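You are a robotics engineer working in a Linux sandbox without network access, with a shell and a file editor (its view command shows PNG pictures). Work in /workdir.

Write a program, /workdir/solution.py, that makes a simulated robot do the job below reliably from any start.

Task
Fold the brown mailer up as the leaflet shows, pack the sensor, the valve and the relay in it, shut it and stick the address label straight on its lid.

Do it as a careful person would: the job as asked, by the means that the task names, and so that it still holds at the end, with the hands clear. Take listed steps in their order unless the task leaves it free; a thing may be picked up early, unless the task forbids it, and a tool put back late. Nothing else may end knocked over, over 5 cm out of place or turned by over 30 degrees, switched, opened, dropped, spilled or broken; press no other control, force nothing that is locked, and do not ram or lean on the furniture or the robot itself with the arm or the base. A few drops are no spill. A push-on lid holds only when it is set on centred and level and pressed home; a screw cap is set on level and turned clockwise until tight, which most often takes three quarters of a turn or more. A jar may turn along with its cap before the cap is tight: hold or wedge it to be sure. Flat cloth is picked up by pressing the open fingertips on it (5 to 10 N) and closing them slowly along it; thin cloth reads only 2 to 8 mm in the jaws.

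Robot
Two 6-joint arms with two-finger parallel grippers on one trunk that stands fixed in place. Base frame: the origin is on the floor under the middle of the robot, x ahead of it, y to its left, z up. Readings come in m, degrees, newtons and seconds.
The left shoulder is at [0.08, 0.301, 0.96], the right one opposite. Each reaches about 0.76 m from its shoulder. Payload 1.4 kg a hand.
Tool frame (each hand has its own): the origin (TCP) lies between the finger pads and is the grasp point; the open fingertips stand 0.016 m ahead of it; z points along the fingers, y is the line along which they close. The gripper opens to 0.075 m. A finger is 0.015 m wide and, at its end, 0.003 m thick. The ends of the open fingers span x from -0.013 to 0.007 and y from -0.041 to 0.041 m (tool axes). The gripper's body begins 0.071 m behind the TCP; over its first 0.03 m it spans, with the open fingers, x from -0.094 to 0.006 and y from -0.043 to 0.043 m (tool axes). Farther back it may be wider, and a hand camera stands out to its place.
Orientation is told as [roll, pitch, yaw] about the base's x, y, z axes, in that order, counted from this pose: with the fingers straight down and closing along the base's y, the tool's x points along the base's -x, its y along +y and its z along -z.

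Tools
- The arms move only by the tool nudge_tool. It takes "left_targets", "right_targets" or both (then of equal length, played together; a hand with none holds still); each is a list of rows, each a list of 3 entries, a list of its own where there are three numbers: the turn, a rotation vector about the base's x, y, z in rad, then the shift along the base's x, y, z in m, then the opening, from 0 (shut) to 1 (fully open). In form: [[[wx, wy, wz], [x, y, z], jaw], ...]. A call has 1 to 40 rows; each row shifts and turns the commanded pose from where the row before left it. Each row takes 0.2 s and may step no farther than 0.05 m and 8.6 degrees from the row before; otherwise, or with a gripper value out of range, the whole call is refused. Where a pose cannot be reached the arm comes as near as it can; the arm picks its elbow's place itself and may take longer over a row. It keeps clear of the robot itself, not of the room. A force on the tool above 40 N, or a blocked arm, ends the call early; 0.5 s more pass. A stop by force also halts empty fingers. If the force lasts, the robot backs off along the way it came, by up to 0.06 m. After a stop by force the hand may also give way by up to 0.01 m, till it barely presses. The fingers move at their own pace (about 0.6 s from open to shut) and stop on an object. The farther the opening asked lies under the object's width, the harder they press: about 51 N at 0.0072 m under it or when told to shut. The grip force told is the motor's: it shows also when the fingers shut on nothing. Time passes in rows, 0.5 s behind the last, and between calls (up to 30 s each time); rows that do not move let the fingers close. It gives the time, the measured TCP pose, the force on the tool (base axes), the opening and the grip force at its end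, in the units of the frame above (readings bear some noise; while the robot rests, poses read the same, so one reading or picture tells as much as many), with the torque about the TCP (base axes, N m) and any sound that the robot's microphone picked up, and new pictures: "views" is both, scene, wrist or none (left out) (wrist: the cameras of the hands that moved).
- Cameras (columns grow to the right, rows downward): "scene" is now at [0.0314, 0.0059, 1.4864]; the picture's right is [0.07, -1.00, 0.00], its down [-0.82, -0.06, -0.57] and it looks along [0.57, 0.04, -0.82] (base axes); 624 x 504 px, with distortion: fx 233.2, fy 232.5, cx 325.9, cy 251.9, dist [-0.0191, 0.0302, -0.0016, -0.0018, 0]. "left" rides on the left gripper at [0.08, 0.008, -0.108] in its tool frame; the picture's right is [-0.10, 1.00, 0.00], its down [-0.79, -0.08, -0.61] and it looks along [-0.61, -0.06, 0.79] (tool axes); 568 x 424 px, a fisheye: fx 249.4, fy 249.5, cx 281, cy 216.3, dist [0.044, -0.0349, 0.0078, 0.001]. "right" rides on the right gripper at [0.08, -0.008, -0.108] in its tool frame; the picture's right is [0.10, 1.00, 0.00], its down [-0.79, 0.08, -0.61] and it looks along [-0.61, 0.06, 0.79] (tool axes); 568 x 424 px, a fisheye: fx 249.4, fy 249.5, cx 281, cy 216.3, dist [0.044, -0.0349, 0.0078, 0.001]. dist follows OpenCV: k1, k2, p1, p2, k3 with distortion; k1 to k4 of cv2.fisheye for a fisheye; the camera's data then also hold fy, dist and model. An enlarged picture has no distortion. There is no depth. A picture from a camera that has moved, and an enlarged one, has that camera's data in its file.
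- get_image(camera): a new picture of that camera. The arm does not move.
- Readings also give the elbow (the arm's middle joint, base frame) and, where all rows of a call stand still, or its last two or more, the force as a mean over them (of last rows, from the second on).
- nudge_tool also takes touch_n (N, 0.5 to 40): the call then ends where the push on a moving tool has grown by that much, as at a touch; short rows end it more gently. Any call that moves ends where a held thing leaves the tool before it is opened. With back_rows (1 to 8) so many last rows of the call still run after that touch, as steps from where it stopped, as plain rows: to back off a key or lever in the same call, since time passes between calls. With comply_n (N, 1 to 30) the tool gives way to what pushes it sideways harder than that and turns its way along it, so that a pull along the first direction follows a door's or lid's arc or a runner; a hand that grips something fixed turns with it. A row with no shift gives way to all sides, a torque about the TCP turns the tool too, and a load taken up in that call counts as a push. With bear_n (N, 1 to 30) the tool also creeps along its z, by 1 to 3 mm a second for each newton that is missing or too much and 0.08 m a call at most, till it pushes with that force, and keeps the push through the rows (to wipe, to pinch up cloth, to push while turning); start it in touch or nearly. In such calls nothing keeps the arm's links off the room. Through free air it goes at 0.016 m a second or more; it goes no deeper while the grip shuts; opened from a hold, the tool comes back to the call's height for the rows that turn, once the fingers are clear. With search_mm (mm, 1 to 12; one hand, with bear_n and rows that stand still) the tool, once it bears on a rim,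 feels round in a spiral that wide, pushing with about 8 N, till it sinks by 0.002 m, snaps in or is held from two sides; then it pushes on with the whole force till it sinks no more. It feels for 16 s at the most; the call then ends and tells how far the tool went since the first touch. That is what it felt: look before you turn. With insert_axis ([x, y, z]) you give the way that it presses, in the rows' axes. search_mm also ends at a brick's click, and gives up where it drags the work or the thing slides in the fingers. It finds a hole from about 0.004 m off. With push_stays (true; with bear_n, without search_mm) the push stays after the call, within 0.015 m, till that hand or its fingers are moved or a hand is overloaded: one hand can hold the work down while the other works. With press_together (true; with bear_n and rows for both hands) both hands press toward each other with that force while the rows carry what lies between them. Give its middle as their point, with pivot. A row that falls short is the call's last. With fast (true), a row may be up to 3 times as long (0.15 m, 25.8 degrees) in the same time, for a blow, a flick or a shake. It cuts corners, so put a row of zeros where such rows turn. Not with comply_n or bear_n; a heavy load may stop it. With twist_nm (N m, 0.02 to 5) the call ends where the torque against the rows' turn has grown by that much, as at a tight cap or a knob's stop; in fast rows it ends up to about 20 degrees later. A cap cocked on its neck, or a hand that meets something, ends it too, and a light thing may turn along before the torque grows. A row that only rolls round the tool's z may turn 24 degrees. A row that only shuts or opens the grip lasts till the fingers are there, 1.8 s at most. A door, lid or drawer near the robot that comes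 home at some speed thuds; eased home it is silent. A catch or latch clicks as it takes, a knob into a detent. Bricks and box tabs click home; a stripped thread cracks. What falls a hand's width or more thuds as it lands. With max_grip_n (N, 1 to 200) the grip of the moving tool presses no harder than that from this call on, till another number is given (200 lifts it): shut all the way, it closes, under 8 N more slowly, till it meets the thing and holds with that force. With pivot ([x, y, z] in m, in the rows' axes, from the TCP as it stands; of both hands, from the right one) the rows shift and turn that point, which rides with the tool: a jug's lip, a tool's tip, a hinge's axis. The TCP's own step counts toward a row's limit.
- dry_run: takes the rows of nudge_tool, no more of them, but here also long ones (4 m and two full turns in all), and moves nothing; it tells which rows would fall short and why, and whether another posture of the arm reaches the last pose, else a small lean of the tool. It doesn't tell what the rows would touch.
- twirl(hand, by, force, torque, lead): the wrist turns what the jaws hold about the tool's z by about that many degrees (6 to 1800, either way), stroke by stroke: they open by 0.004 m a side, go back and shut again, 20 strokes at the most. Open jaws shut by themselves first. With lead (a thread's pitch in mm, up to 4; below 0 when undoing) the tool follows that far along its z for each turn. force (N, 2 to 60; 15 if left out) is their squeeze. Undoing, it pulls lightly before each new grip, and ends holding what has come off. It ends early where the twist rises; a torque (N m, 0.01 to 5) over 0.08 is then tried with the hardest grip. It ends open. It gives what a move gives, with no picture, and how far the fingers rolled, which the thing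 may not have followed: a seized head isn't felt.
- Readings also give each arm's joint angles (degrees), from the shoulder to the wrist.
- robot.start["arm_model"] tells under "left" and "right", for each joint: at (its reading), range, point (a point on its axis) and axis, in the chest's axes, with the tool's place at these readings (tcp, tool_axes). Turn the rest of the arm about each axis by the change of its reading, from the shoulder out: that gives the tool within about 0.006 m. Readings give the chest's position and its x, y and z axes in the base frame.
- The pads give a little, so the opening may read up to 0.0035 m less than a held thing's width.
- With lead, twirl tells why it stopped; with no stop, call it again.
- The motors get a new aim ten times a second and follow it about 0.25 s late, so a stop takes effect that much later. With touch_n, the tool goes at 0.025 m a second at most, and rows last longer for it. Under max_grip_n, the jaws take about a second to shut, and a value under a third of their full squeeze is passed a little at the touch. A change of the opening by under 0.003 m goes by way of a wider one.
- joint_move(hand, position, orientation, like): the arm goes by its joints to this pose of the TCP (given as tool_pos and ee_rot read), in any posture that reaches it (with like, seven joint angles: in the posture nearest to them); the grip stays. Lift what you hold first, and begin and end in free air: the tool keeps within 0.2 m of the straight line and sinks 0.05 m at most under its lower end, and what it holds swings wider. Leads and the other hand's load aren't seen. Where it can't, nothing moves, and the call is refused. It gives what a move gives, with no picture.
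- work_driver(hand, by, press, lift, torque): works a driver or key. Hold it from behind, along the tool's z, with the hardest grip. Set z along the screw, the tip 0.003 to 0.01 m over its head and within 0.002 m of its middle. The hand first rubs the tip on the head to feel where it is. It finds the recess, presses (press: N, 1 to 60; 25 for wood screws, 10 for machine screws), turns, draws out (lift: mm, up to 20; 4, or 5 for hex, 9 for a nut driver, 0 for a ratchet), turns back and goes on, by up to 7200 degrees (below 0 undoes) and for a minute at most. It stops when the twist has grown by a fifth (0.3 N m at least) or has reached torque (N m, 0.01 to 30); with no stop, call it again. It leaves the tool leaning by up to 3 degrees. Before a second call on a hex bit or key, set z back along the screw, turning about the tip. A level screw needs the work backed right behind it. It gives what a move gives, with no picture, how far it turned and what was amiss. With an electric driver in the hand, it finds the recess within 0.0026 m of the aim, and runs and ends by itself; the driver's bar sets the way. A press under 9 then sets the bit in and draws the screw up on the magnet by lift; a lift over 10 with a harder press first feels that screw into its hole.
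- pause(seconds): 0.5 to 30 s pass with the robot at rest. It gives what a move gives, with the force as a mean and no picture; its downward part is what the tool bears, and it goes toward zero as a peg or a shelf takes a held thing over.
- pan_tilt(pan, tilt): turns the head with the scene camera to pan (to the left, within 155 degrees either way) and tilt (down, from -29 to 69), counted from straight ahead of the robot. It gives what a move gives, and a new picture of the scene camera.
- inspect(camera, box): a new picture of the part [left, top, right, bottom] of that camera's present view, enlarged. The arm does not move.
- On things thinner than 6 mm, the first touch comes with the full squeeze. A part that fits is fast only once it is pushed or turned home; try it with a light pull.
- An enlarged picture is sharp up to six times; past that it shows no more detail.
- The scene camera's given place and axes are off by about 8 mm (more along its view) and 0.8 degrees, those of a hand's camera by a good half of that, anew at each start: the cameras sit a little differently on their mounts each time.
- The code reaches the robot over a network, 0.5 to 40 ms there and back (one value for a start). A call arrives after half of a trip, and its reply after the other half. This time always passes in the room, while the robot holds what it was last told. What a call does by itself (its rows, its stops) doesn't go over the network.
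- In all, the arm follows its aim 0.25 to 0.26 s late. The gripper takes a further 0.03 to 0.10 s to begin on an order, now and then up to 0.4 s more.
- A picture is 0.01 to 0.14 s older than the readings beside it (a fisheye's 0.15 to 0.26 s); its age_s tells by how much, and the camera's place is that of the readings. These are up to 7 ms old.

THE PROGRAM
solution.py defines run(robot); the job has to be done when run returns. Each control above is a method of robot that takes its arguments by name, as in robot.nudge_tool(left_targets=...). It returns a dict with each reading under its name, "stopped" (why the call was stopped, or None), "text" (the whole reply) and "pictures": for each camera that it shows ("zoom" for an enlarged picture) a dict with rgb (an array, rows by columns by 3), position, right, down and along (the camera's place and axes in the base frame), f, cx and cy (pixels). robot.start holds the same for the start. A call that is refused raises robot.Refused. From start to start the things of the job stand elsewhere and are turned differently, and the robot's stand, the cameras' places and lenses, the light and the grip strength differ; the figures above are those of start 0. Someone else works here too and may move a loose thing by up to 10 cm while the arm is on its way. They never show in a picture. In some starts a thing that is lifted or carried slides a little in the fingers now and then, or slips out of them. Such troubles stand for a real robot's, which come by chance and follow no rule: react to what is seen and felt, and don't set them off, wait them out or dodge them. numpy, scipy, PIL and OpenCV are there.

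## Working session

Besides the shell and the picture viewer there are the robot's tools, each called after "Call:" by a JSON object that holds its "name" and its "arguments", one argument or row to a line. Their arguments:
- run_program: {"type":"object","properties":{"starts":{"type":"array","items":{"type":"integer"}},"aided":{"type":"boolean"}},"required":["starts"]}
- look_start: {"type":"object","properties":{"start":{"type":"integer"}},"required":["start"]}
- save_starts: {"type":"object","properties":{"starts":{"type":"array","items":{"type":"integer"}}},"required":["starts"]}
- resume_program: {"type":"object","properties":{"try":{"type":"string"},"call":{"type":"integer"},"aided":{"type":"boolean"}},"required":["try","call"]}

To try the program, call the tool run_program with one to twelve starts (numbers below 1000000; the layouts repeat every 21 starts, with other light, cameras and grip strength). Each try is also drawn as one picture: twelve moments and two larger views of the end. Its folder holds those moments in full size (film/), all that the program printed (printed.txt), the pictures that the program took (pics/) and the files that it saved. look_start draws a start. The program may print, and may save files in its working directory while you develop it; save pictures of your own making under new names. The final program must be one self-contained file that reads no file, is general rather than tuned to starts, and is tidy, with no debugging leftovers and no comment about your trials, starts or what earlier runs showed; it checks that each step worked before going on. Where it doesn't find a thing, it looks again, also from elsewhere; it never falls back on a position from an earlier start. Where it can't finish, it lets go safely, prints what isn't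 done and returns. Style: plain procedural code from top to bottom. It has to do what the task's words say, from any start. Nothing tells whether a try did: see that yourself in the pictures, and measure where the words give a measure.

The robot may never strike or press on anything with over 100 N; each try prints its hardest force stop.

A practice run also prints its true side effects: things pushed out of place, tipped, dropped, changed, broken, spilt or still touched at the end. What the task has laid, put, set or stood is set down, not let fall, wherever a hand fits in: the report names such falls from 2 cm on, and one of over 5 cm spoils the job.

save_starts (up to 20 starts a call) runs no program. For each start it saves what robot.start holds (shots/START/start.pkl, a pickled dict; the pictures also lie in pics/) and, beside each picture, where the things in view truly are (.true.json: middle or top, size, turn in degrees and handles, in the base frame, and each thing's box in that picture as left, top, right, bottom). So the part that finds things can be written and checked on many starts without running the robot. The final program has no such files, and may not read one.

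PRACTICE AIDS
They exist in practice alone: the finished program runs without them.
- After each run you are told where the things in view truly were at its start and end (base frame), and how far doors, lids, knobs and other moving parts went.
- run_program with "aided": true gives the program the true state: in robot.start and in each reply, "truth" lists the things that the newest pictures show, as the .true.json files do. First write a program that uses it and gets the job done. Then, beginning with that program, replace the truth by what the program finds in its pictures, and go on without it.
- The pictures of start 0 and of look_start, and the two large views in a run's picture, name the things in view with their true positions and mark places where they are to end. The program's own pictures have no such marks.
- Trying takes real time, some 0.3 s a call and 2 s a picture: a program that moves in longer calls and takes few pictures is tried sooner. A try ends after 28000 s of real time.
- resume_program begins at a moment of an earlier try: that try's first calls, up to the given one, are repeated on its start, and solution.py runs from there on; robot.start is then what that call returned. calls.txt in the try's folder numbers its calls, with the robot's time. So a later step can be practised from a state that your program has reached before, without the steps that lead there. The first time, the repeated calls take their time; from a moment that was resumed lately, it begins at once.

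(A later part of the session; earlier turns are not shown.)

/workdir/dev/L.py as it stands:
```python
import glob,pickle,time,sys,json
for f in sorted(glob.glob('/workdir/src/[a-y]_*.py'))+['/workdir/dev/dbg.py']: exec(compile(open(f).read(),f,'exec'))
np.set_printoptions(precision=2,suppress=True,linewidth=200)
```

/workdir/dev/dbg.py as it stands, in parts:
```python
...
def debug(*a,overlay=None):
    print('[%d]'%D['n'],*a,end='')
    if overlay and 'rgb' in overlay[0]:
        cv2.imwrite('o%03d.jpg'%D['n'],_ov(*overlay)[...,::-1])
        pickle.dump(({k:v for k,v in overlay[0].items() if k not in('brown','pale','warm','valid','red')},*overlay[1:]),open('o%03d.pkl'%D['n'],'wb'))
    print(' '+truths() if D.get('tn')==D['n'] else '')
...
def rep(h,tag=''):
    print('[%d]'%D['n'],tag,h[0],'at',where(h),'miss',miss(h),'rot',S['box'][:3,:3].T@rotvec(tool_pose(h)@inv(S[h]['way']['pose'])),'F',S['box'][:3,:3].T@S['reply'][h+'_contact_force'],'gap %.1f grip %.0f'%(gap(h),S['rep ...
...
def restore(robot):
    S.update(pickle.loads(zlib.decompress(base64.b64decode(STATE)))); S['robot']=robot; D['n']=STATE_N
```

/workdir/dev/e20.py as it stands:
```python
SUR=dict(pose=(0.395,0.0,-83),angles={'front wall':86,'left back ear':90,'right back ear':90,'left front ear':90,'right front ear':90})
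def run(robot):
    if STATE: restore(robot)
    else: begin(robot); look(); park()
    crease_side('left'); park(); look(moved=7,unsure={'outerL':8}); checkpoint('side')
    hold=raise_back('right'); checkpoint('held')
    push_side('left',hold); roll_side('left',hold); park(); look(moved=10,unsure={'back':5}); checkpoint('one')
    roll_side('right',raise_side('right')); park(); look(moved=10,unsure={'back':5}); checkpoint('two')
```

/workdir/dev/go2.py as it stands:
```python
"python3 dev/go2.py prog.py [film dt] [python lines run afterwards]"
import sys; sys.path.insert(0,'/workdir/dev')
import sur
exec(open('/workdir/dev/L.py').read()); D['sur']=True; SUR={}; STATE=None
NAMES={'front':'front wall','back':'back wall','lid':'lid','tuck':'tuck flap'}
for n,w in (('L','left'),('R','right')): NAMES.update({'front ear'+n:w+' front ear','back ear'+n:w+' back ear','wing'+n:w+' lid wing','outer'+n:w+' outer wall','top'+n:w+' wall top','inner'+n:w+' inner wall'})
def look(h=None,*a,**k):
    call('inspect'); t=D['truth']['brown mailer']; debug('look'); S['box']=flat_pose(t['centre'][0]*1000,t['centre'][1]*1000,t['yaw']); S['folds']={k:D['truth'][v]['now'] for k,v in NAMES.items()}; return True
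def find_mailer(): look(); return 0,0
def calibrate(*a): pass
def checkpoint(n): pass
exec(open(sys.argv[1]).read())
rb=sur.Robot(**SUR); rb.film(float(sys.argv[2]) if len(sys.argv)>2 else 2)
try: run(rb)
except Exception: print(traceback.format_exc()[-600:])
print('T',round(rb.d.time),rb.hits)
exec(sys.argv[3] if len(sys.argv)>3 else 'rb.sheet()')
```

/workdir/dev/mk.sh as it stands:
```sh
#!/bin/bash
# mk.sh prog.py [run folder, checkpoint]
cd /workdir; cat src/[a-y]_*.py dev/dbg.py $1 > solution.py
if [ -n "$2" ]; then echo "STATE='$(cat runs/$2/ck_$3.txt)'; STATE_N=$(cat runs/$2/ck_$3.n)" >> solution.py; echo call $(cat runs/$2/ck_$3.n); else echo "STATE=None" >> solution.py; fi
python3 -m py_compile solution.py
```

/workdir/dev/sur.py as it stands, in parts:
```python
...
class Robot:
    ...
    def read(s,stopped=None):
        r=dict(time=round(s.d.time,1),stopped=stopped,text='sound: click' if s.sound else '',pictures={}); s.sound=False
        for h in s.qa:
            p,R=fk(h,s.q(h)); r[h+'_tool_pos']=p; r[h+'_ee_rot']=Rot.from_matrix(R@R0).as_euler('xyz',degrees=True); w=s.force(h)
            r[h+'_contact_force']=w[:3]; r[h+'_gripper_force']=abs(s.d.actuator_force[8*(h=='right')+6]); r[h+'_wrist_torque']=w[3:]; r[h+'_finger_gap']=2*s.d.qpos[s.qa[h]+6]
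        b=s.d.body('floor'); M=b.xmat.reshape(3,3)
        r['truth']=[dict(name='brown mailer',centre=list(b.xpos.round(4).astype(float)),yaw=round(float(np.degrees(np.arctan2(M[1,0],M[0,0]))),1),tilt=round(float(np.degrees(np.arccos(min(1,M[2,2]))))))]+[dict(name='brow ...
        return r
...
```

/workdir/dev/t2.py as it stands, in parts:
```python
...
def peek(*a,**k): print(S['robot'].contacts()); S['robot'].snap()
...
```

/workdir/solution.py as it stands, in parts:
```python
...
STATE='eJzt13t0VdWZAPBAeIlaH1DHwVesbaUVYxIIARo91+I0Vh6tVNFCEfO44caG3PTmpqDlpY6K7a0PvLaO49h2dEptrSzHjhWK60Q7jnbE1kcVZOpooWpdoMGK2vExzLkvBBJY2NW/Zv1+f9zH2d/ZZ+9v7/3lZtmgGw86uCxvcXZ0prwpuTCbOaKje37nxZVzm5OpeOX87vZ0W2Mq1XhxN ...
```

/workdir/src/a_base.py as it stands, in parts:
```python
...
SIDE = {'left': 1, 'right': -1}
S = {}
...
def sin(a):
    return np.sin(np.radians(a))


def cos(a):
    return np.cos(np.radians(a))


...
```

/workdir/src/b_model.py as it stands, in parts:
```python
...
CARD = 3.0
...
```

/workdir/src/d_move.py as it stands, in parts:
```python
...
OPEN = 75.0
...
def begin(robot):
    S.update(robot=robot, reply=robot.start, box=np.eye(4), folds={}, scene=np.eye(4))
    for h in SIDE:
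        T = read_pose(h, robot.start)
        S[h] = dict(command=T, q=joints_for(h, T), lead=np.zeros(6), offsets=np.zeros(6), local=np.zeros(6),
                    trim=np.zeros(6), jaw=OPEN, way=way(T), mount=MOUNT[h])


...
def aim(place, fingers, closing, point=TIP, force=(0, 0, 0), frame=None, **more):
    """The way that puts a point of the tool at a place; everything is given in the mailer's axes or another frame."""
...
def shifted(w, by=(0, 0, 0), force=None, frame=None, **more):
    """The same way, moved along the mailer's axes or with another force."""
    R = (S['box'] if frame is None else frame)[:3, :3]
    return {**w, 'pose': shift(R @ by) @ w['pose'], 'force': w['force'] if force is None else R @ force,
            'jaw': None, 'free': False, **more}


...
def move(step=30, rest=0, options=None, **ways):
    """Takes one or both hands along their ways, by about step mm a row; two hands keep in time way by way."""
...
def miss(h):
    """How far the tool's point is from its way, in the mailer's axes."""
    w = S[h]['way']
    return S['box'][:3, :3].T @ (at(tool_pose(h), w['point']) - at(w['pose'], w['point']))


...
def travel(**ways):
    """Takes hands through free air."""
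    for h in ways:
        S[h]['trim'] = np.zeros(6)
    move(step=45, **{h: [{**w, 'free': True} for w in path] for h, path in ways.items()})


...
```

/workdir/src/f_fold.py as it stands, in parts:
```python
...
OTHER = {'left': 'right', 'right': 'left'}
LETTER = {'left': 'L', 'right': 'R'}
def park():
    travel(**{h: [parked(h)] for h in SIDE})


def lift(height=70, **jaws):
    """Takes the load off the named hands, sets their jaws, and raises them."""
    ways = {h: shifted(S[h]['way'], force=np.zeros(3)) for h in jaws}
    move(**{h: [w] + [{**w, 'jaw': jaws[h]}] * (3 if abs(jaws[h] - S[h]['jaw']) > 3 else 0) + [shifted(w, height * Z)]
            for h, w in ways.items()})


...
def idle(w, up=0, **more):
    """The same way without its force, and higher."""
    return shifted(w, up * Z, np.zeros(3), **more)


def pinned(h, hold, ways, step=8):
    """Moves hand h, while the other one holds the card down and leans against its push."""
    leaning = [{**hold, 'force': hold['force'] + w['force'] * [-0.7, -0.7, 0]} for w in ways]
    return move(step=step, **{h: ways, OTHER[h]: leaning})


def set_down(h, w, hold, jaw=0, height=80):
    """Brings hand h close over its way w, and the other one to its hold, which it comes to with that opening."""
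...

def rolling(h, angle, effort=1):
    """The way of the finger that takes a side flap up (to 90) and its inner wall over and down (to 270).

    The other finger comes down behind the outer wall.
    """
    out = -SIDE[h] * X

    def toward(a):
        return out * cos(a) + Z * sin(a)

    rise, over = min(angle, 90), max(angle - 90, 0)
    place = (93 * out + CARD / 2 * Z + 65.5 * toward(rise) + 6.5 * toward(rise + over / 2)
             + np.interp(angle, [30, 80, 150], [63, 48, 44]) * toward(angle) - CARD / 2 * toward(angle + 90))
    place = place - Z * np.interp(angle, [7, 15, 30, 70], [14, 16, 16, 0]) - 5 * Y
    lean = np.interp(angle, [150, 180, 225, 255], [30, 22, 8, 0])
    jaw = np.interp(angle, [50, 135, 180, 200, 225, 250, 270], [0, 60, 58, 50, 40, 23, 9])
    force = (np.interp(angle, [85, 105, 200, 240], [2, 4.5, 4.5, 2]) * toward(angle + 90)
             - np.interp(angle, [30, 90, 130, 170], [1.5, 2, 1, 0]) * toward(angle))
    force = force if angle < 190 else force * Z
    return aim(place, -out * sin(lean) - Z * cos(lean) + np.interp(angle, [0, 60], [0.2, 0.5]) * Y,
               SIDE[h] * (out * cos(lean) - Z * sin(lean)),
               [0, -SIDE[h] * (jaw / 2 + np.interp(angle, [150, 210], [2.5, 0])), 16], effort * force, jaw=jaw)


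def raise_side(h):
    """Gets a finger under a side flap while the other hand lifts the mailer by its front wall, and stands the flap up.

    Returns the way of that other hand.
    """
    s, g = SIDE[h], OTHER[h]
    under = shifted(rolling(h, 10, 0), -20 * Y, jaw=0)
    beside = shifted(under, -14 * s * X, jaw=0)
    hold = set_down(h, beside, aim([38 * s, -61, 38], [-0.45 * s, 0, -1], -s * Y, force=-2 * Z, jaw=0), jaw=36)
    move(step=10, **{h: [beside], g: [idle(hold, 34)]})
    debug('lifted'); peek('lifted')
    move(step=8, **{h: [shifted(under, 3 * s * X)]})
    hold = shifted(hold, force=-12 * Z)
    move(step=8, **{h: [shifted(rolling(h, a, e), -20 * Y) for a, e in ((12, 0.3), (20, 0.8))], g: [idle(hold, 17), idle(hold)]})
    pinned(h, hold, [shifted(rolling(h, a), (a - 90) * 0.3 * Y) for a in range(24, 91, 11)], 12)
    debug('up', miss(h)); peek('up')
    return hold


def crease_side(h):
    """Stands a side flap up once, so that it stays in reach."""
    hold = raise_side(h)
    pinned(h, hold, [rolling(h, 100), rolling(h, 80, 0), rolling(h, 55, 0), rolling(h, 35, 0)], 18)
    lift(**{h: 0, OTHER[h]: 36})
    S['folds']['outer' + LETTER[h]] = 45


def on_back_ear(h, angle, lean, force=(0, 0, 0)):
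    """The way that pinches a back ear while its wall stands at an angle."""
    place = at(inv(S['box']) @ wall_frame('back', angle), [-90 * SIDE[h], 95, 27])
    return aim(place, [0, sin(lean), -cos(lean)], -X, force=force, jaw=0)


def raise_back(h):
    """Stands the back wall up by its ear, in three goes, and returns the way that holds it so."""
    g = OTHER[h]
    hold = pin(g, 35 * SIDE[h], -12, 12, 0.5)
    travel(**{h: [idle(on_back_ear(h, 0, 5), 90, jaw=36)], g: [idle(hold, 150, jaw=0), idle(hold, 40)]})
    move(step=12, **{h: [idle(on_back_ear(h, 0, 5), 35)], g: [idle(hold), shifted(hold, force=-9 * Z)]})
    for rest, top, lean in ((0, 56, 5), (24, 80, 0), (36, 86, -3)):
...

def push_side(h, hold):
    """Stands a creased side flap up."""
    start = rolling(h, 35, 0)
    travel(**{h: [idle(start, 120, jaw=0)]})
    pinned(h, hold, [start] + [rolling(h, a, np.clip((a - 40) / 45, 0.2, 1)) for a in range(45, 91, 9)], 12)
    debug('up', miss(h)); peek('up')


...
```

View /workdir/scratch/m.png

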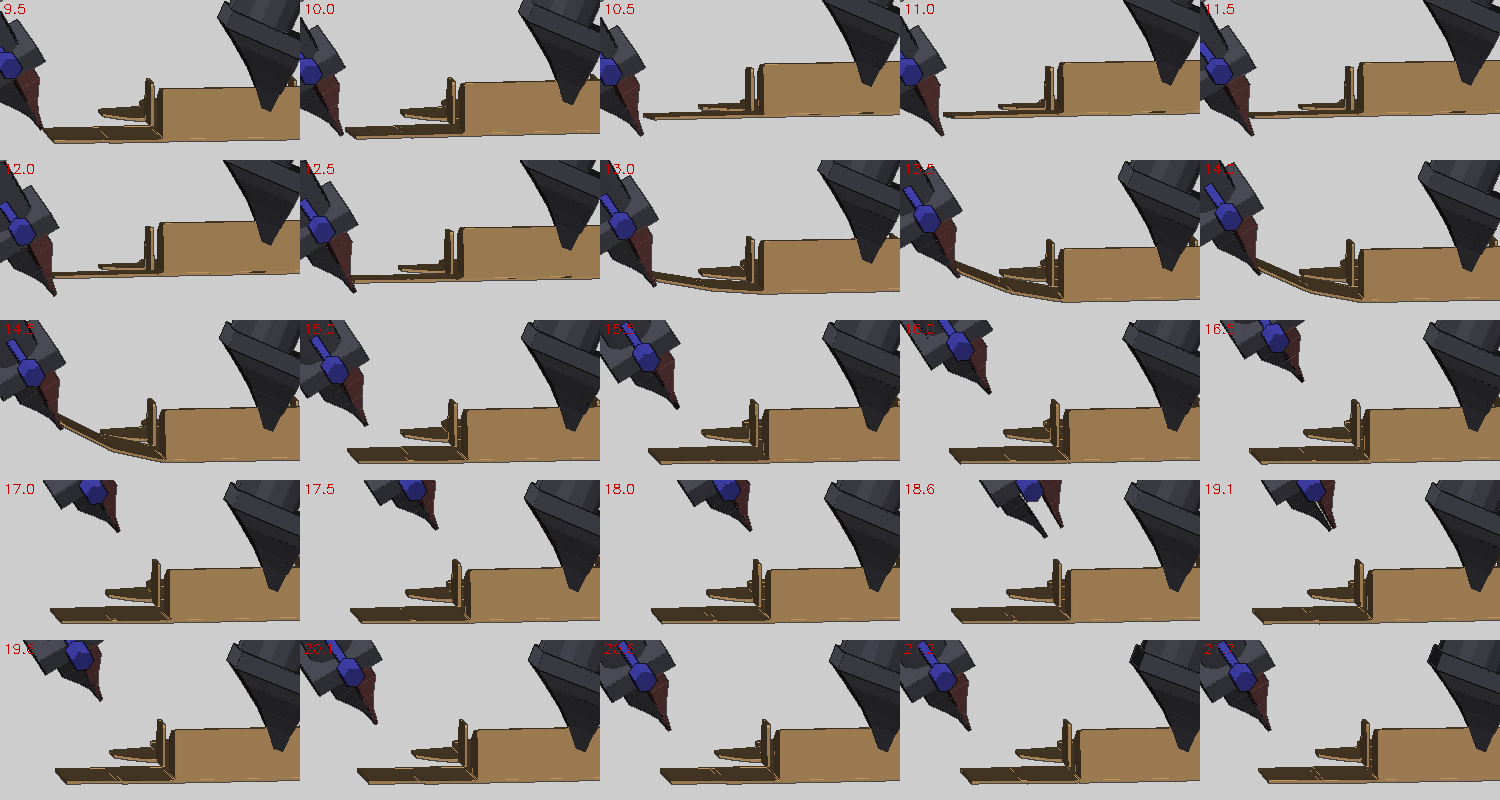

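```bash
cd /workdir; python3 - <<'E'
p='src/f_fold.py'; s=open(p).read()
old=s[s.index("    place = (93 * out + CARD / 2 * Z + 65.5"):s.index("    force = force if angle < 190")]
new='''    place = (93 * out + CARD / 2 * Z + 65.5 * toward(rise) + 6.5 * toward(rise + over / 2) + 44 * toward(angle)
             - np.interp(angle, [18, 35, 55], [20, 11, 1.5]) * toward(angle + 90) - np.interp(angle, [20, 90], [22, 5]) * Y)
    lean = np.interp(angle, [35, 75, 150, 180, 225, 255], [50, 30, 30, 22, 8, 0])
    jaw = np.interp(angle, [70, 135, 180, 200, 225, 250, 270], [0, 60, 58, 50, 40, 23, 9])
    force = (np.interp(angle, [85, 105, 200, 240], [2, 4.5, 4.5, 2]) * toward(angle + 90)
             - np.interp(angle, [30, 90, 130, 170], [0.5, 2, 1, 0]) * toward(angle))
'''
s=s.replace(old,new)
old=s[s.index("    under = shifted(rolling(h, 10, 0), -20 * Y, jaw=0)"):s.index("    debug('up', miss(h)); peek('up')\n    return hold")]
new='''    under = rolling(h, 18, 0)
    beside = shifted(under, -35 * s * X, jaw=0)
    hold = set_down(h, beside, aim([38 * s, -61, 38], [-0.45 * s, 0, -1], -s * Y, force=-2 * Z, jaw=0), jaw=36)
    move(step=12, **{h: [beside], g: [idle(hold, 56)]})
    debug('lifted'); peek('lifted')
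    move(step=12, **{h: [under]})
    hold = shifted(hold, force=-12 * Z)
    move(step=10, **{h: [rolling(h, 19, 0.3), rolling(h, 24, 0.8)], g: [idle(hold, 25), idle(hold)]})
    pinned(h, hold, [rolling(h, a) for a in range(24, 91, 11)], 12)
'''
s=s.replace(old,new)
open(p,'w').write(s)
E
python3 dev/go2.py dev/e20.py 0.8 "rb.frames=rb.frames[-30:]; rb.sheet(views=((15,15),),n=30,cols=6,W=250,H=200,sc=520,c=(0.37,-0.06,0.86))" | cut -c1-300 | grep -v -e pinch -e raised | awk 'NR%1==0' | grep -v '^\[[0-9]*\] [a-z]* |' 
```

```text
[10] up [ -7.75 -18.   -17.11] | front=90 Lfrontear=91 Lbackear=90 Louter=90 Lwalltop=4 Linner=3 Rfrontear=90 Rbackear=90 Router=3 Rlidwing=1 box[-13.  -3.   5.] y-1 t2
[42] up [ 4.89 -6.61 -1.78] | front=86 back=85 Lfrontear=90 Lbackear=90 Louter=43 Rfrontear=90 Rbackear=90 box[ 1. -7.  2.] y-0 t0
[44] level [-16.57 -17.04 -20.21] | front=86 back=85 Lfrontear=90 Lbackear=90 Louter=43 Rfrontear=90 Rbackear=89 box[ 1. -7.  2.] y-0 t0
[46] down [-2.86 -3.24 -2.94] 29.80000892838903 | front=86 back=85 Lfrontear=90 Lbackear=90 Louter=43 Rfrontear=90 Rbackear=89 box[ 0. -6.  2.] y-1 t0
[48] shut [-0.05  0.34  1.4 ] 1.6441452879392184 False | front=86 back=85 Lfrontear=90 Lbackear=89 Louter=43 Rfrontear=90 Rbackear=88 box[ 1. -5.  1.] y-2 t0
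[61] up [-6.64 -5.62 -1.69] | front=92 back=38 Lfrontear=90 Lbackear=90 Louter=43 Rfrontear=90 Rbackear=90 box[-19.  -9.   1.] y-1 t0
[63] level [ 14.86 -17.86 -21.34] | front=92 back=38 Lfrontear=90 Lbackear=90 Louter=43 Rfrontear=90 Rbackear=90 box[-19. -11.   1.] y0 t0
[65] down [ 2.5  -3.56 -3.35] 29.799989149327292 | front=92 back=38 Lfrontear=90 Lbackear=90 Louter=43 Rfrontear=90 Rbackear=90 box[-19. -11.   1.] y0 t0
[67] shut [-9.91  7.95  4.2 ] 1.3053529358307794 False | front=90 back=38 Lfrontear=90 Lbackear=90 Louter=43 Rfrontear=88 Rbackear=90 box[-12.  -6.   1.] y1 t0
T 123 {'front wall / right finger': (11.8, 19), 'left finger / left inner wall': (1.4, 17), 'LIMIT right q4': (1.5, 33), 'right back ear / right finger': (19.6, 75), 'LIMIT right q3': (1.5, 56), 'right finger / right front ear': (29.2, 113), 'left finger / left front ear': (12.9, 83), 'right front e
```

View /workdir/scratch/m.png

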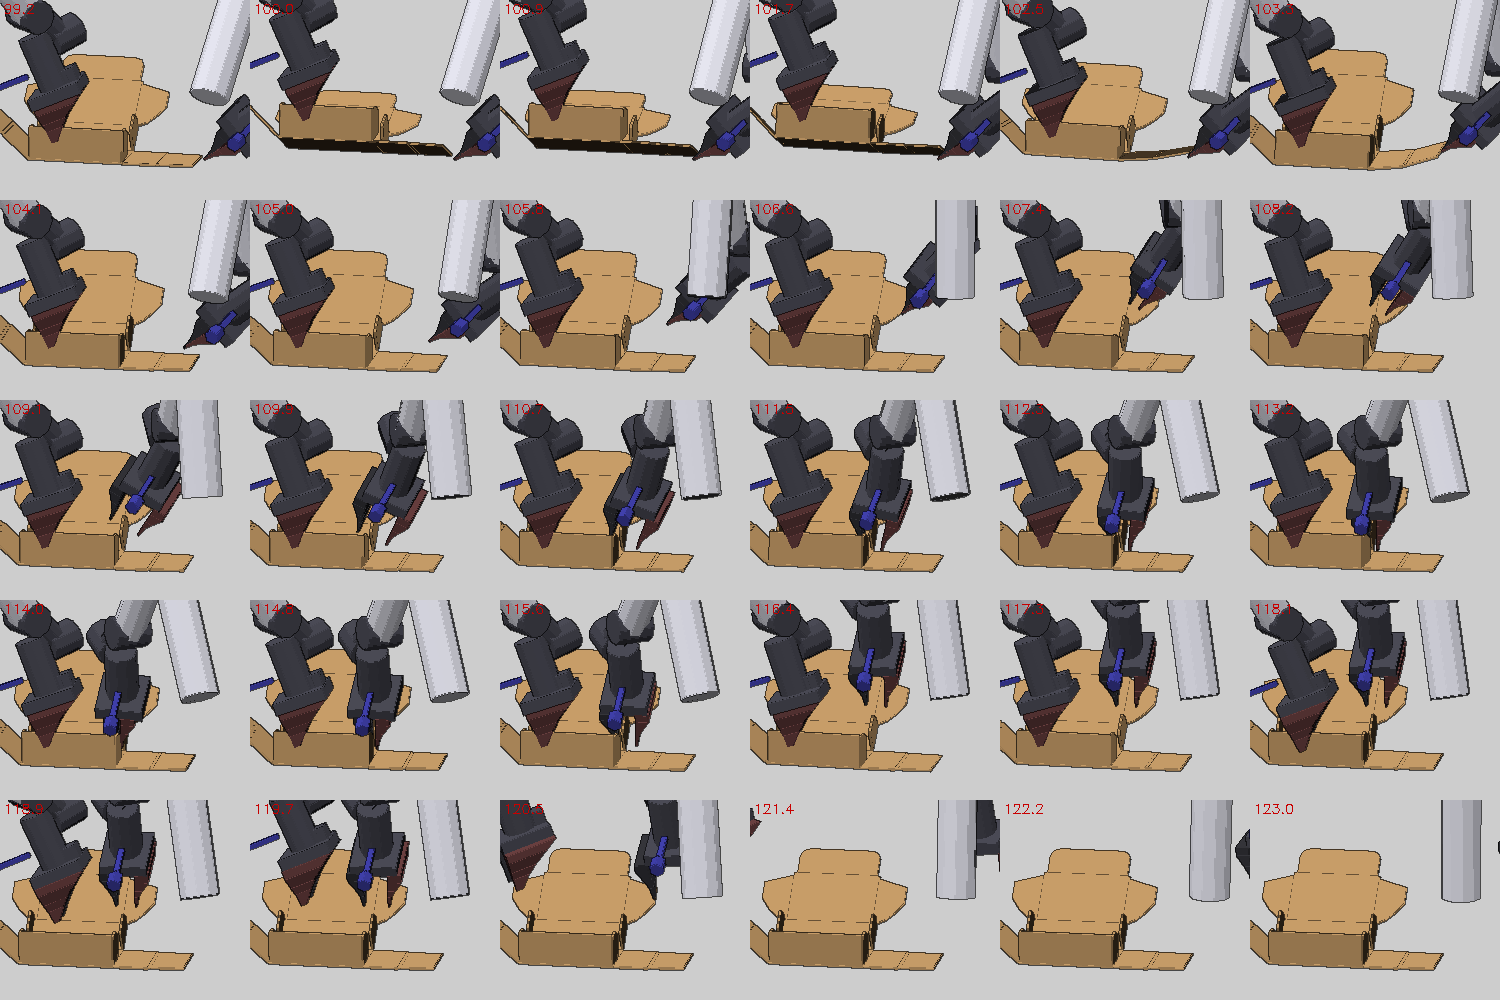

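```bash
cd /workdir; python3 - <<'E'
p='src/f_fold.py'; s=open(p).read()
s=s.replace("+ 44 * toward(angle)\n","+ np.interp(angle, [40, 150], [37, 44]) * toward(angle)\n")
s=s.replace("- np.interp(angle, [20, 90], [22, 5]) * Y)","- 10 * Y)")
s=s.replace("[18, 35, 55], [20, 11, 1.5]","[18, 35, 55], [18, 10, 2.5]")
s=s.replace("beside = shifted(under, -35 * s * X, jaw=0)","beside = shifted(under, -42 * s * X, jaw=0)")
s=s.replace("""    start = rolling(h, 35, 0)
    travel(**{h: [idle(start, 120, jaw=0)]})
    pinned(h, hold, [start] + [""","""    start = rolling(h, 35, 0)
    beside = shifted(start, -35 * SIDE[h] * X, jaw=0)
    travel(**{h: [idle(beside, 120, jaw=0), beside]})
    pinned(h, hold, [start] + [""")
s=s.replace("""    move(step=10, **{h: [rolling(h, 19, 0.3), rolling(h, 24, 0.8)], g: [idle(hold, 25), idle(hold)]})
""","""    rep(h); rep(g); debug('under')
    move(step=10, **{h: [rolling(h, 19, 0.3), rolling(h, 24, 0.8)], g: [idle(hold, 25), idle(hold)]})
    rep(h); rep(g); debug('down')
    pinned(h, hold, [rolling(h, 24)]); rep(h); rep(g); debug('pressed')
""")
open(p,'w').write(s)
E
cat > dev/t3.py <<'E'
SUR=dict(pose=(0.395,0.0,-83),angles={'front wall':86,'left back ear':90,'right back ear':90,'left front ear':90,'right front ear':90})
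def run(robot):
    begin(robot); look(); park()
    crease_side('left'); park(); look(); crease_side('right')
E
python3 dev/go2.py dev/t3.py 0.8 pass | sed 's/[LR][a-z]*ear=[0-9]* //g' | cut -c1-200
```

```text
[1] look | front=86 box[395.   0. 742.] y-83 t0
[4] look | front=86 box[0. 0. 2.] y-0 t0
[6] lifted | front=81 box[-1. -5. 46.] y0 t9
[7] lifted | front=81 box[-1. -5. 46.] y0 t9
[8]  l at [-204.44  -10.24   16.29] miss [-2.21 -0.24 -1.77] rot [-0.15  0.57  0.27] F [ 0.04  3.28 -6.43] gap -2.4 grip 33
[8]  r at [ 41.43 -65.05  92.08] miss [ 3.43 -4.05 -1.92] rot [-0.77 -1.06 -0.05] F [ 0.64  0.42 -5.22] gap 1.8 grip 51
[8] under | front=82 Louter=1 box[ 4. -7. 46.] y-0 t9
[9]  l at [-198.56   -8.21   32.99] miss [0.19 1.79 1.02] rot [ 0.51 -0.1  -0.08] F [ 0.3   4.09 -7.53] gap -2.5 grip 33
[9]  r at [ 35.35 -63.12  39.52] miss [-2.65 -2.12  1.52] rot [-0.41  0.65  0.26] F [ 1.06 -0.13  5.86] gap 1.8 grip 51
[9] down | front=90 Louter=18 Lwalltop=7 Linner=6 box[-4. -5.  3.] y0 t1
[10]  l at [-198.06   -8.43   33.58] miss [0.69 1.57 1.61] rot [ 0.51 -0.13 -0.1 ] F [ 0.15  3.73 -7.03] gap -2.5 grip 33
[10]  r at [ 33.44 -63.49  38.5 ] miss [-4.56 -2.49  0.5 ] rot [-0.39  0.73  0.07] F [ 0.87 -0.23 16.99] gap 1.7 grip 51
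[10] pressed | front=90 Louter=19 Lwalltop=8 Linner=8 Router=1 box[-5. -5.  2.] y-0 t1
[11] up [-16.58 -20.75 -23.37] | front=92 back=1 Louter=90 Lwalltop=2 Router=5 Rlidwing=2 box[-23. -11.   9.] y-1 t5
[12] up | front=92 back=1 Louter=90 Lwalltop=2 Router=5 Rlidwing=2 box[-23. -11.   9.] y-1 t5
[16] look | front=86 Louter=43 box[-20.  -9.   2.] y4 t0
[18] look | front=86 Louter=43 box[-0. -0.  2.] y-0 t0
[20] lifted | front=81 Louter=43 box[ 1. -5. 46.] y-1 t9
[21] lifted | front=81 Louter=43 box[ 1. -5. 46.] y-1 t9
[22]  r at [204.51  -9.88  16.76] miss [ 2.28  0.12 -1.31] rot [ 0.   -0.49 -0.15] F [ 1.06  3.11 -5.03] gap -2.4 grip 33
[22]  l at [-42.28 -64.6   91.94] miss [-4.28 -3.6  -2.06] rot [-0.67  1.08 -0.11] F [-0.2  0.9 -5.6] gap 1.7 grip 51
[22] under | front=82 Louter=43 box[-4. -7. 46.] y-0 t9
[23]  r at [200.03  -8.5   31.31] miss [ 1.29  1.5  -0.66] rot [ 0.3  -0.56 -0.05] F [ 1.34  3.83 -6.27] gap -2.5 grip 33
[23]  l at [-36.03 -62.87  39.39] miss [ 1.97 -1.87  1.39] rot [-0.33 -0.53 -0.41] F [-1.39  0.12  6.34] gap 1.8 grip 51
[23] down | front=90 Louter=43 Router=18 Rwalltop=7 Rinner=7 box[ 4. -4.  3.] y-1 t1
[24]  r at [199.74  -7.34  33.76] miss [0.99 2.66 1.79] rot [ 0.63 -0.57 -0.05] F [ 1.65  3.31 -4.76] gap -2.5 grip 33
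[24]  l at [-34.18 -63.42  38.61] miss [ 3.82 -2.42  0.61] rot [-0.32 -0.79 -0.28] F [-1.45 -0.26 17.48] gap 1.7 grip 51
[24] pressed | front=90 Louter=43 Router=17 Rwalltop=9 Rinner=8 box[ 6. -5.  3.] y-0 t1
[25] up [  9.72  -2.23 -10.38] | front=92 Louter=43 Router=90 Rwalltop=9 Rinner=7 box[ 20. -11.   2.] y-0 t0
[26] up | front=92 Louter=43 Router=90 Rwalltop=9 Rinner=7 box[ 20. -11.   2.] y-0 t0
T 52 {'front wall / right finger': (12.2, 17), 'left finger / left inner wall': (13.6, 17), 'front wall / left finger': (13.2, 44), 'right finger / right inner wall': (6.6, 44)}
```

```bash
cd /workdir; python3 dev/go2.py dev/t3.py 0.25 "rb.frames=rb.frames[58:76]; rb.sheet(views=((7,3),),n=18,cols=6,W=250,H=260,sc=900,c=(0.37,0.15,0.87))" >/dev/null
```

```text
(no output)
```

View /workdir/scratch/m.png

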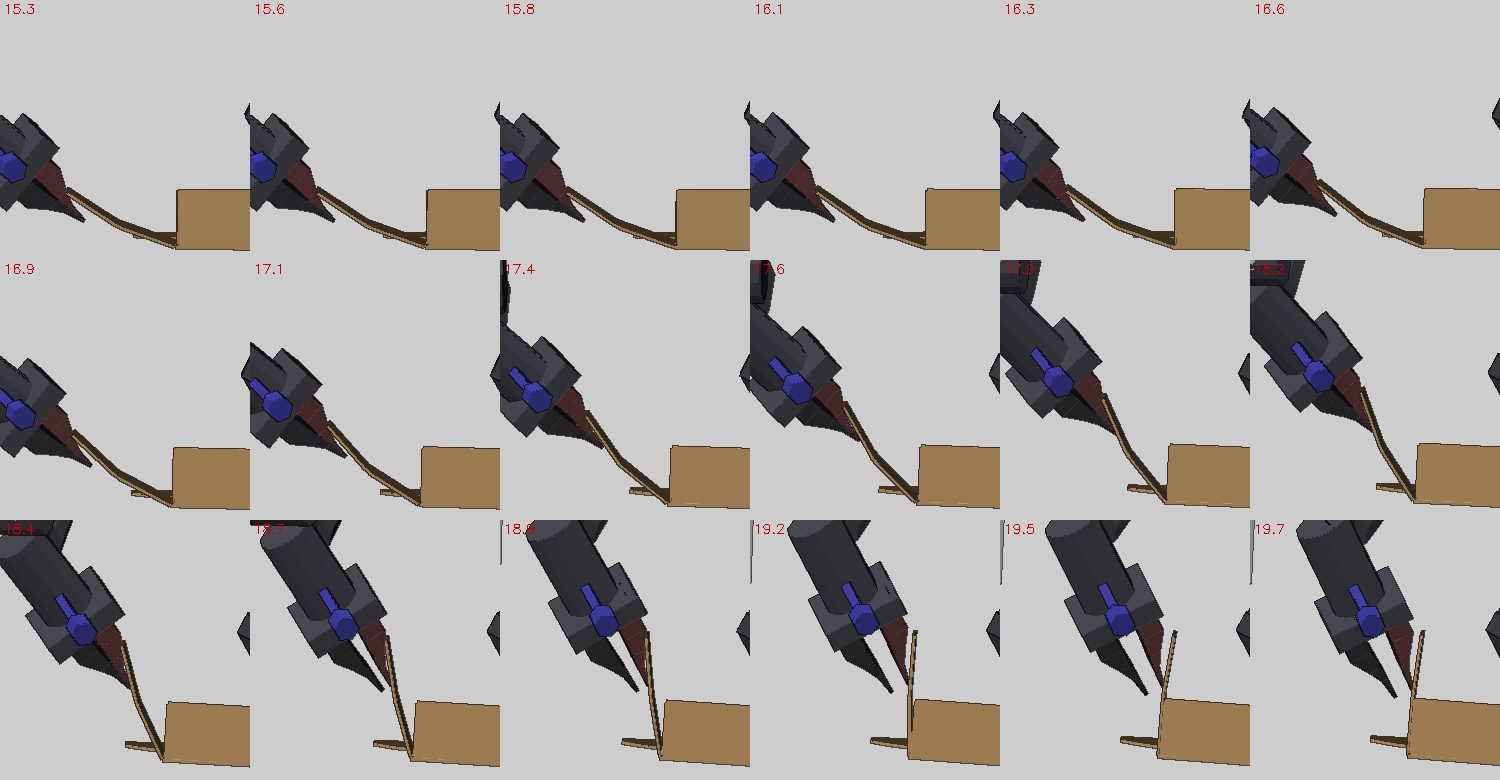

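```bash
cd /workdir; python3 - <<'E'
p='src/f_fold.py'; s=open(p).read()
s=s.replace("+ np.interp(angle, [40, 150], [37, 44]) * toward(angle)\n","+ 44 * toward(angle)\n")
s=s.replace("[18, 35, 55], [18, 10, 2.5]","[18, 35, 55], [14, 8, 2.5]")
s=s.replace("[35, 75, 150, 180, 225, 255], [50, 30, 30, 22, 8, 0]","[55, 90, 150, 180, 225, 255], [50, 32, 30, 22, 8, 0]")
s=s.replace("jaw = np.interp(angle, [70, 135,","jaw = np.interp(angle, [85, 135,")
old=s[s.index("def raise_side(h):"):s.index("def on_back_ear(")]
new='''def crease_side(h):
    """Gets a finger under a side flap while the other hand lifts the mailer by its front wall, and creases the flap.

    Returns the way of that other hand, which still holds the wall.
    """
    s, g = SIDE[h], OTHER[h]
    under = rolling(h, 18, 0)
    beside = shifted(under, -35 * s * X, jaw=0)
    hold = set_down(h, beside, aim([38 * s, -61, 38], [-0.45 * s, 0, -1], -s * Y, force=-2 * Z, jaw=0), jaw=36)
    move(step=12, **{h: [beside, beside, under], g: [idle(hold, 56)] * 3})
    hold = shifted(hold, force=-14 * Z)
    move(step=10, **{h: [rolling(h, 19, 0.3), rolling(h, 24, 0.8)], g: [idle(hold, 25), idle(hold)]})
    pinned(h, hold, [rolling(h, a) for a in range(24, 85, 10)], 12)
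    debug('up', miss(h)); peek('up')
    pinned(h, hold, [rolling(h, a, 0) for a in (75, 60, 45, 28)], 18)
    S['folds']['outer' + LETTER[h]] = 42
    return hold


'''
s=s.replace(old,new)
s=s.replace("""    start = rolling(h, 35, 0)
    beside = shifted(start, -35 * SIDE[h] * X, jaw=0)
    travel(**{h: [idle(beside, 120, jaw=0), beside]})
    pinned(h, hold, [start] + [rolling(h, a, np.clip((a - 40) / 45, 0.2, 1)) for a in range(45, 91, 9)], 12)
    debug('up', miss(h)); peek('up')


def roll_side(h, hold):
    \"\"\"Turns the inner wall of an upright side flap over and down, and squeezes it till its tabs click.\"\"\"
""","""    beside = shifted(rolling(h, 28, 0), -35 * SIDE[h] * X, jaw=0)
    travel(**{h: [idle(beside, 120, jaw=0), beside]})


def roll_side(h, hold):
    \"\"\"Stands a creased side flap up, turns its inner wall over and down, and squeezes it till the tabs click.\"\"\"
    pinned(h, hold, [rolling(h, 28, 0)] + [rolling(h, a, np.clip((a - 40) / 45, 0.1, 1)) for a in range(36, 91, 9)], 12)
    debug('up', miss(h)); peek('up')
""").replace('def push_side(h, hold):\n    """Stands a creased side flap up."""','def reach_side(h):\n    """Brings a hand from above to the creased side flap."""')
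open(p,'w').write(s)
E
cat > dev/e20.py <<'E'
SUR=dict(pose=(0.395,0.0,-83),angles={'front wall':86,'left back ear':90,'right back ear':90,'left front ear':90,'right front ear':90})
def run(robot):
    if STATE: restore(robot)
    else: begin(robot); look(); park()
    crease_side('left'); move(left=[shifted(S['left']['way'],-35*X)]); lift(left=0,right=36); park(); look(moved=7,unsure={'outerL':8}); checkpoint('side')
    hold=raise_back('right'); checkpoint('held')
    reach_side('left'); roll_side('left',hold); park(); look(moved=10,unsure={'back':5}); checkpoint('one')
    roll_side('right',crease_side('right')); park(); look(moved=10,unsure={'back':5}); checkpoint('two')
E
cat > dev/flt.sh <<'E'
#!/bin/bash
sed 's/[LR][a-z]*ear=\(8[789]\|9[0123]\) //g' | grep -v -e '^\[[0-9]*\] [a-z]* |' "$@" | cut -c1-420
E
chmod +x dev/flt.sh; python3 dev/go2.py dev/e20.py 0.8 "rb.frames=rb.frames[-30:]; rb.sheet(views=((15,15),),n=30,cols=6,W=250,H=200,sc=520,c=(0.37,-0.06,0.86))" | dev/flt.sh -e pinch -e raised;  dev/mk.sh dev/e20.py 040_start1 ears
```

```text
[8] up [ -9.38 -15.95 -16.6 ] | front=91 Louter=82 Lwalltop=3 Linner=2 Router=3 Rlidwing=1 box[-17.  -9.   6.] y-0 t3
[41] up [ 4.7  -6.71 -1.79] | front=88 back=86 Louter=38 Rfrontear=79 Rbackear=74 box[-17.  21.   2.] y-15 t0
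[43] level [-9.76 -8.87 -5.88] | front=92 back=85 Louter=38 Rfrontear=84 Rbackear=73 box[-16.  23.   1.] y-16 t0
[45] down [ 4.78 13.05 30.35] 31.71195615506576 | front=93 back=85 Louter=38 Rfrontear=84 Rbackear=69 box[-10.  35.   1.] y-23 t0
[47] shut [ 9.47 42.68 37.15] 18.007206725998856 False | front=92 back=84 Louter=38 Rbackear=58 box[-16.  55.   1.] y-34 t0
[62] up [ 18.7  -16.15  -7.2 ] | front=87 back=45 Louter=38 Llidwing=1 Router=1 box[-75.  47.  58.] y-12 t42
[65] up [ 15.23 -16.04  -5.6 ] | front=87 back=43 Louter=39 box[-69.  44.  42.] y-14 t43
[67] level [ 46.33 -18.17 -31.42] | front=86 back=41 Louter=38 box[-72.  34.  26.] y-14 t24
[69] down [ 26.37 -14.57 -12.16] 29.802098489957984 | front=87 back=41 Louter=38 box[-93.  40.  12.] y-16 t10
[71] shut [ 23.56 -14.01  -8.56] -2.417772712605951 False | front=87 back=41 Louter=38 box[-93.  39.   9.] y-15 t7
T 139 {'front wall / right finger': (11.5, 18), 'left finger / left inner wall': (1.6, 15), 'LIMIT right q4': (1.5, 33), 'right back ear / right finger': (22.5, 84), 'LIMIT right q3': (1.5, 56), 'right finger / right front ear': (5.7, 70), 'BODY right cam': (33.7, 108), 'BODY right post': (15.4, 108), 'front wall / left finger': (2.9, 103), 'BODY right j4': (34.0, 119), 'BODY right forearm': (20.4, 119), 'BODY right 
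call 111
```

```bash
cd /workdir; python3 - <<'E'
p='src/f_fold.py'; s=open(p).read()
s=s.replace("def rolling(h, angle, effort=1):","def rolling(h, angle, effort=1, reach=44):").replace("+ 44 * toward(angle)\n","+ reach * toward(angle)\n")
s=s.replace("""    under = rolling(h, 18, 0)
    beside = shifted(under, -35 * s * X, jaw=0)""","""    under = rolling(h, 17, 0, 51)
    beside = shifted(under, -28 * s * X, jaw=0)""")
s=s.replace("[rolling(h, 19, 0.3), rolling(h, 24, 0.8)]","[rolling(h, 17, 0.3, 46), rolling(h, 22, 0.8, 39)]").replace("[rolling(h, a) for a in range(24, 85, 10)]","[rolling(h, a, 1, 36) for a in range(24, 85, 10)]")
open(p,'w').write(s)
E
python3 dev/go2.py dev/e20.py 0.7 "rb.frames=[f for f in rb.frames if 62<float(f[2])<80]; rb.sheet(views=((7,10),),n=24,cols=6,W=250,H=200,sc=560,c=(0.37,0.1,0.87))" | dev/flt.sh -e pinch -e raised
```

```text
[8] up [-0.93  2.92  0.53] | front=91 Louter=69 Lwalltop=6 Linner=5 box[19. -7.  1.] y2 t0
[41] up [-0.67 -3.09 -3.54] | front=86 back=86 Louter=85 Lwalltop=6 Linner=5 box[ 0. -2.  2.] y2 t0
[43] level [-2.46 -4.96 -3.84] | front=86 back=86 Louter=90 Lwalltop=82 Linner=11 box[ 3. -4.  1.] y3 t0
[45] down [ 1.16 -2.64  7.73] 30.163200482656055 | front=87 back=87 Louter=90 Lwalltop=116 Linner=26 box[ 3. -3.  1.] y3 t0
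  ! 47 ['sound: click']
[47] shut [-0.4   8.02 12.65] 7.47246147746308 True | front=86 back=88 Louter=89 Lwalltop=91 Linner=90 box[2. 2. 1.] y-0 t0
[58] up [-5.61 -7.55 -3.  ] | front=91 back=81 Louter=90 Lwalltop=90 Linner=90 Router=1 box[-22.  -5.   1.] y-0 t0
[61] up [-6.77 -8.89 -3.61] | front=91 back=81 Louter=90 Lwalltop=90 Linner=90 Router=1 box[-32.  -6.   1.] y1 t0
[63] level [ 10.34 -16.85 -18.07] | front=91 back=81 Louter=90 Lwalltop=90 Linner=90 Router=1 box[-33.  -6.   1.] y1 t0
[65] down [-1.18 -1.28 -0.79] 29.835509666035374 | front=91 back=81 Louter=90 Lwalltop=90 Linner=90 Rfrontear=79 Router=1 box[-33.  -6.   1.] y1 t0
[67] shut [-17.58  14.33   8.25] 2.0565220167543 False | front=88 back=81 Louter=90 Lwalltop=90 Linner=90 Router=1 box[-21.   0.   1.] y2 t0
T 127 {'front wall / right finger': (13.6, 18), 'left finger / left inner wall': (55.4, 16), 'right back ear / right finger': (11.4, 63), 'left finger / left outer wall': (11.6, 83), 'front wall / left finger': (15.0, 103), 'right finger / right front ear': (37.1, 117)}
```

View /workdir/scratch/m.png

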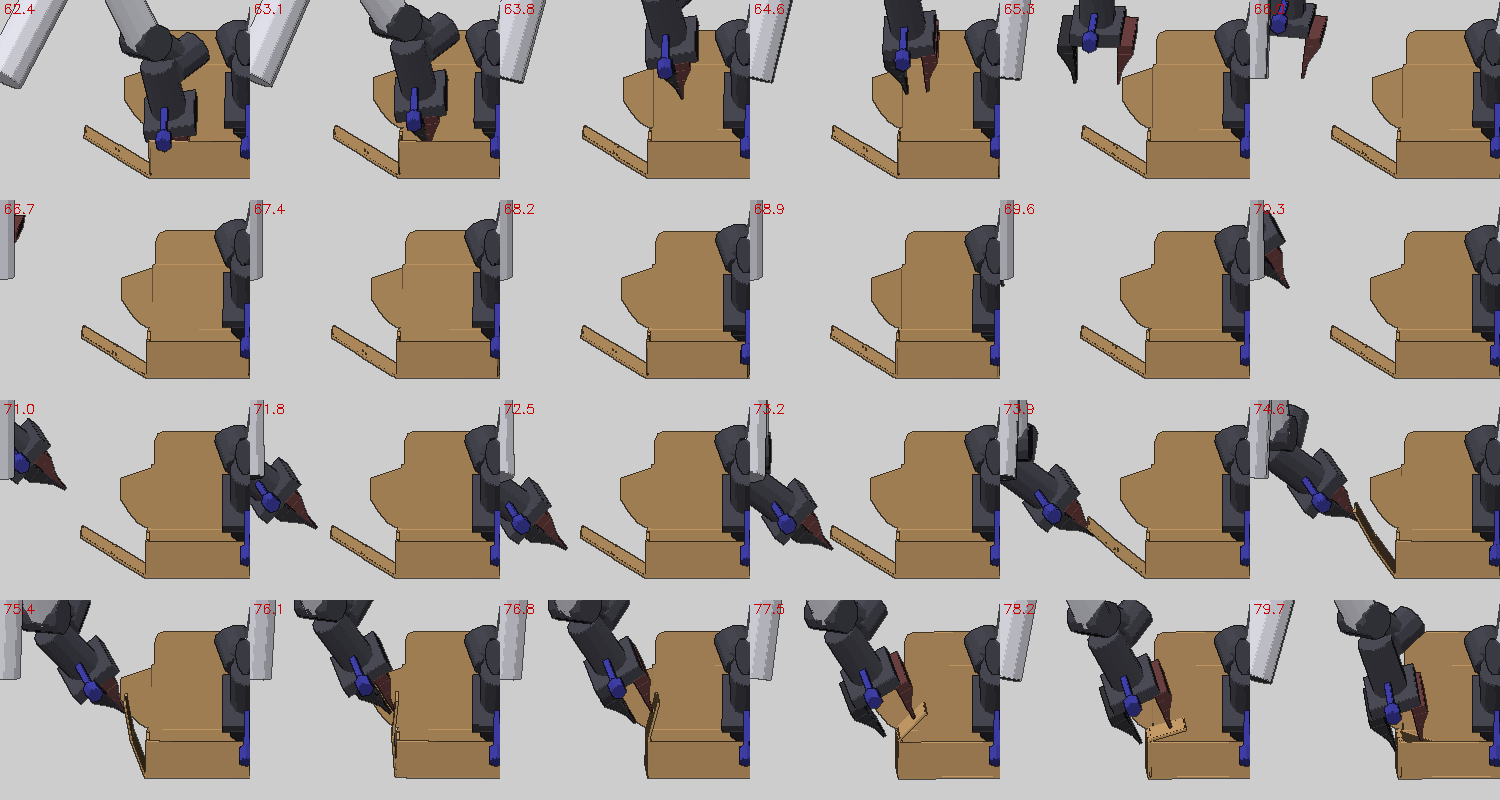

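```bash
cd /workdir; python3 - <<'E'
p='src/f_fold.py'; s=open(p).read()
s=s.replace("def rolling(h, angle, effort=1, reach=44):","def rolling(h, angle, effort=1):").replace("+ reach * toward(angle)\n","+ 44 * toward(angle)\n")
old=s[s.index("def crease_side(h):"):s.index("def on_back_ear(")]
new='''def crease_side(h):
    """Gets a pad under a side flap while the other hand lifts the mailer by its front wall, and creases the flap.

    Returns the way of that other hand, which still holds the wall.
    """
    s, g = SIDE[h], OTHER[h]

    def under(angle, force):
        along, normal = -s * X * cos(angle) + Z * sin(angle), s * X * sin(angle) + Z * cos(angle)
        lean = np.interp(angle, [40, 90], [50, 30])
        return aim([-93 * s, -15, 0] + 131 * along, [s * sin(lean), np.interp(angle, [15, 60], [0.15, 0.5]), -cos(lean)], -X,
                   [0, s * OPEN / 2, -8], force * (normal - 0.25 * along), jaw=OPEN)

    beside = shifted(under(14, 0), -40 * s * X, jaw=OPEN)
    hold = set_down(h, beside, aim([38 * s, -61, 38], [-0.45 * s, 0, -1], -s * Y, force=-2 * Z, jaw=0), jaw=36)
    move(step=14, **{h: [beside, under(14, 0)], g: [idle(hold, 56)] * 2})
    hold = shifted(hold, force=-14 * Z)
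    move(step=10, **{h: [under(14, 0.5), under(14, 1.2), under(14, 1.4)], g: [idle(hold, 25), idle(hold), hold]})
    debug('down')
    pinned(h, hold, [under(a, 2) for a in range(22, 93, 10)], 12)
    debug('up', miss(h)); peek('up')
    pinned(h, hold, [under(a, 0) for a in (80, 60, 45, 30)] + [shifted(under(30, 0), [-75 * s, 0, 20])], 20)
    S['folds']['outer' + LETTER[h]] = 42
    return hold


'''
s=s.replace(old,new)
old=s[s.index("def reach_side(h):"):s.index("def roll_side(")]
s=s.replace(old,'')
s=s.replace("""    pinned(h, hold, [rolling(h, 28, 0)] + [""","""    beside = shifted(rolling(h, 28, 0), -35 * SIDE[h] * X, jaw=0)
    travel(**{h: [shifted(beside, [-20 * SIDE[h], 0, 90], jaw=0), beside]})
    pinned(h, hold, [rolling(h, 28, 0)] + [""")
open(p,'w').write(s)
E
sed -i "s/ move(left=\[shifted(S\['left'\]\['way'\],-35\*X)\]); lift(left=0,right=36)/ lift(left=OPEN,right=36)/; s/reach_side('left'); //" dev/e20.py
python3 dev/go2.py dev/e20.py 0.9 "rb.frames=rb.frames[-36:]; rb.sheet(views=((7,10),),n=36,cols=6,W=250,H=180,sc=500,c=(0.37,-0.1,0.87))" | dev/flt.sh -e pinch -e raised
```

```text
[8] up [-27.54 -16.65 -19.18] | front=92 Lfrontear=94 Louter=90 Lwalltop=3 Linner=1 Router=4 Rlidwing=2 box[-20. -10.   8.] y-1 t4
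[40] up [ 1.97 -4.09 -1.17] | front=86 back=86 Louter=89 Lwalltop=6 Linner=5 box[-3. -0.  1.] y-3 t0
[42] level [-4.18 -8.66 -6.51] | front=86 back=86 Louter=89 Lwalltop=86 Linner=11 box[-1. -3.  1.] y-1 t0
[44] down [-3.39 -5.74  4.03] 30.239837264734298 | front=87 back=86 Louter=90 Lwalltop=114 Linner=31 box[-1. -3.  1.] y-1 t0
  ! 46 ['sound: click']
[46] shut [-1.67 -1.72  7.82] 7.405934048084349 True | front=87 back=86 Louter=90 Lwalltop=91 Linner=90 box[ 0. -1.  1.] y-2 t0
[57] up [-8.69 -0.55  2.47] | front=90 back=81 Louter=90 Lwalltop=90 Linner=90 Router=9 Rwalltop=4 box[-21.   2.   1.] y2 t0
[61] up [-5.54 -7.43 -2.65] | front=89 back=81 Louter=90 Lwalltop=90 Linner=90 Router=9 Rwalltop=4 box[-34.   3.   1.] y2 t0
[63] level [ 16.13 -17.62 -21.91] | front=90 back=81 Louter=90 Lwalltop=90 Linner=90 Router=8 Rwalltop=4 box[-17.  -4.   3.] y1 t1
[65] down [ 2.72 -3.44 -3.39] 29.801658392014577 | front=91 back=81 Louter=90 Lwalltop=90 Linner=90 Router=9 Rwalltop=4 box[  5. -13.   8.] y0 t4
[67] shut [ 8.81 -7.8  -4.52] 2.073591073605812 False | front=91 back=80 Louter=90 Lwalltop=90 Linner=90 Rfrontear=98 Rbackear=98 Router=9 Rwalltop=4 box[ 15. -19.   5.] y0 t3
T 132 {'front wall / right finger': (10.9, 20), 'left finger / left inner wall': (14.0, 84), 'LIMIT right q4': (1.5, 33), 'right back ear / right finger': (15.7, 64), 'LIMIT right q3': (1.5, 56), 'right finger / right front ear': (22.6, 123), 'left finger / left outer wall': (22.2, 83), 'front wall / left finger': (18.9, 122), 'right finger / right inner wall': (1.6, 100), 'GUARD left j5/right j5': (0.8, 128)}
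```

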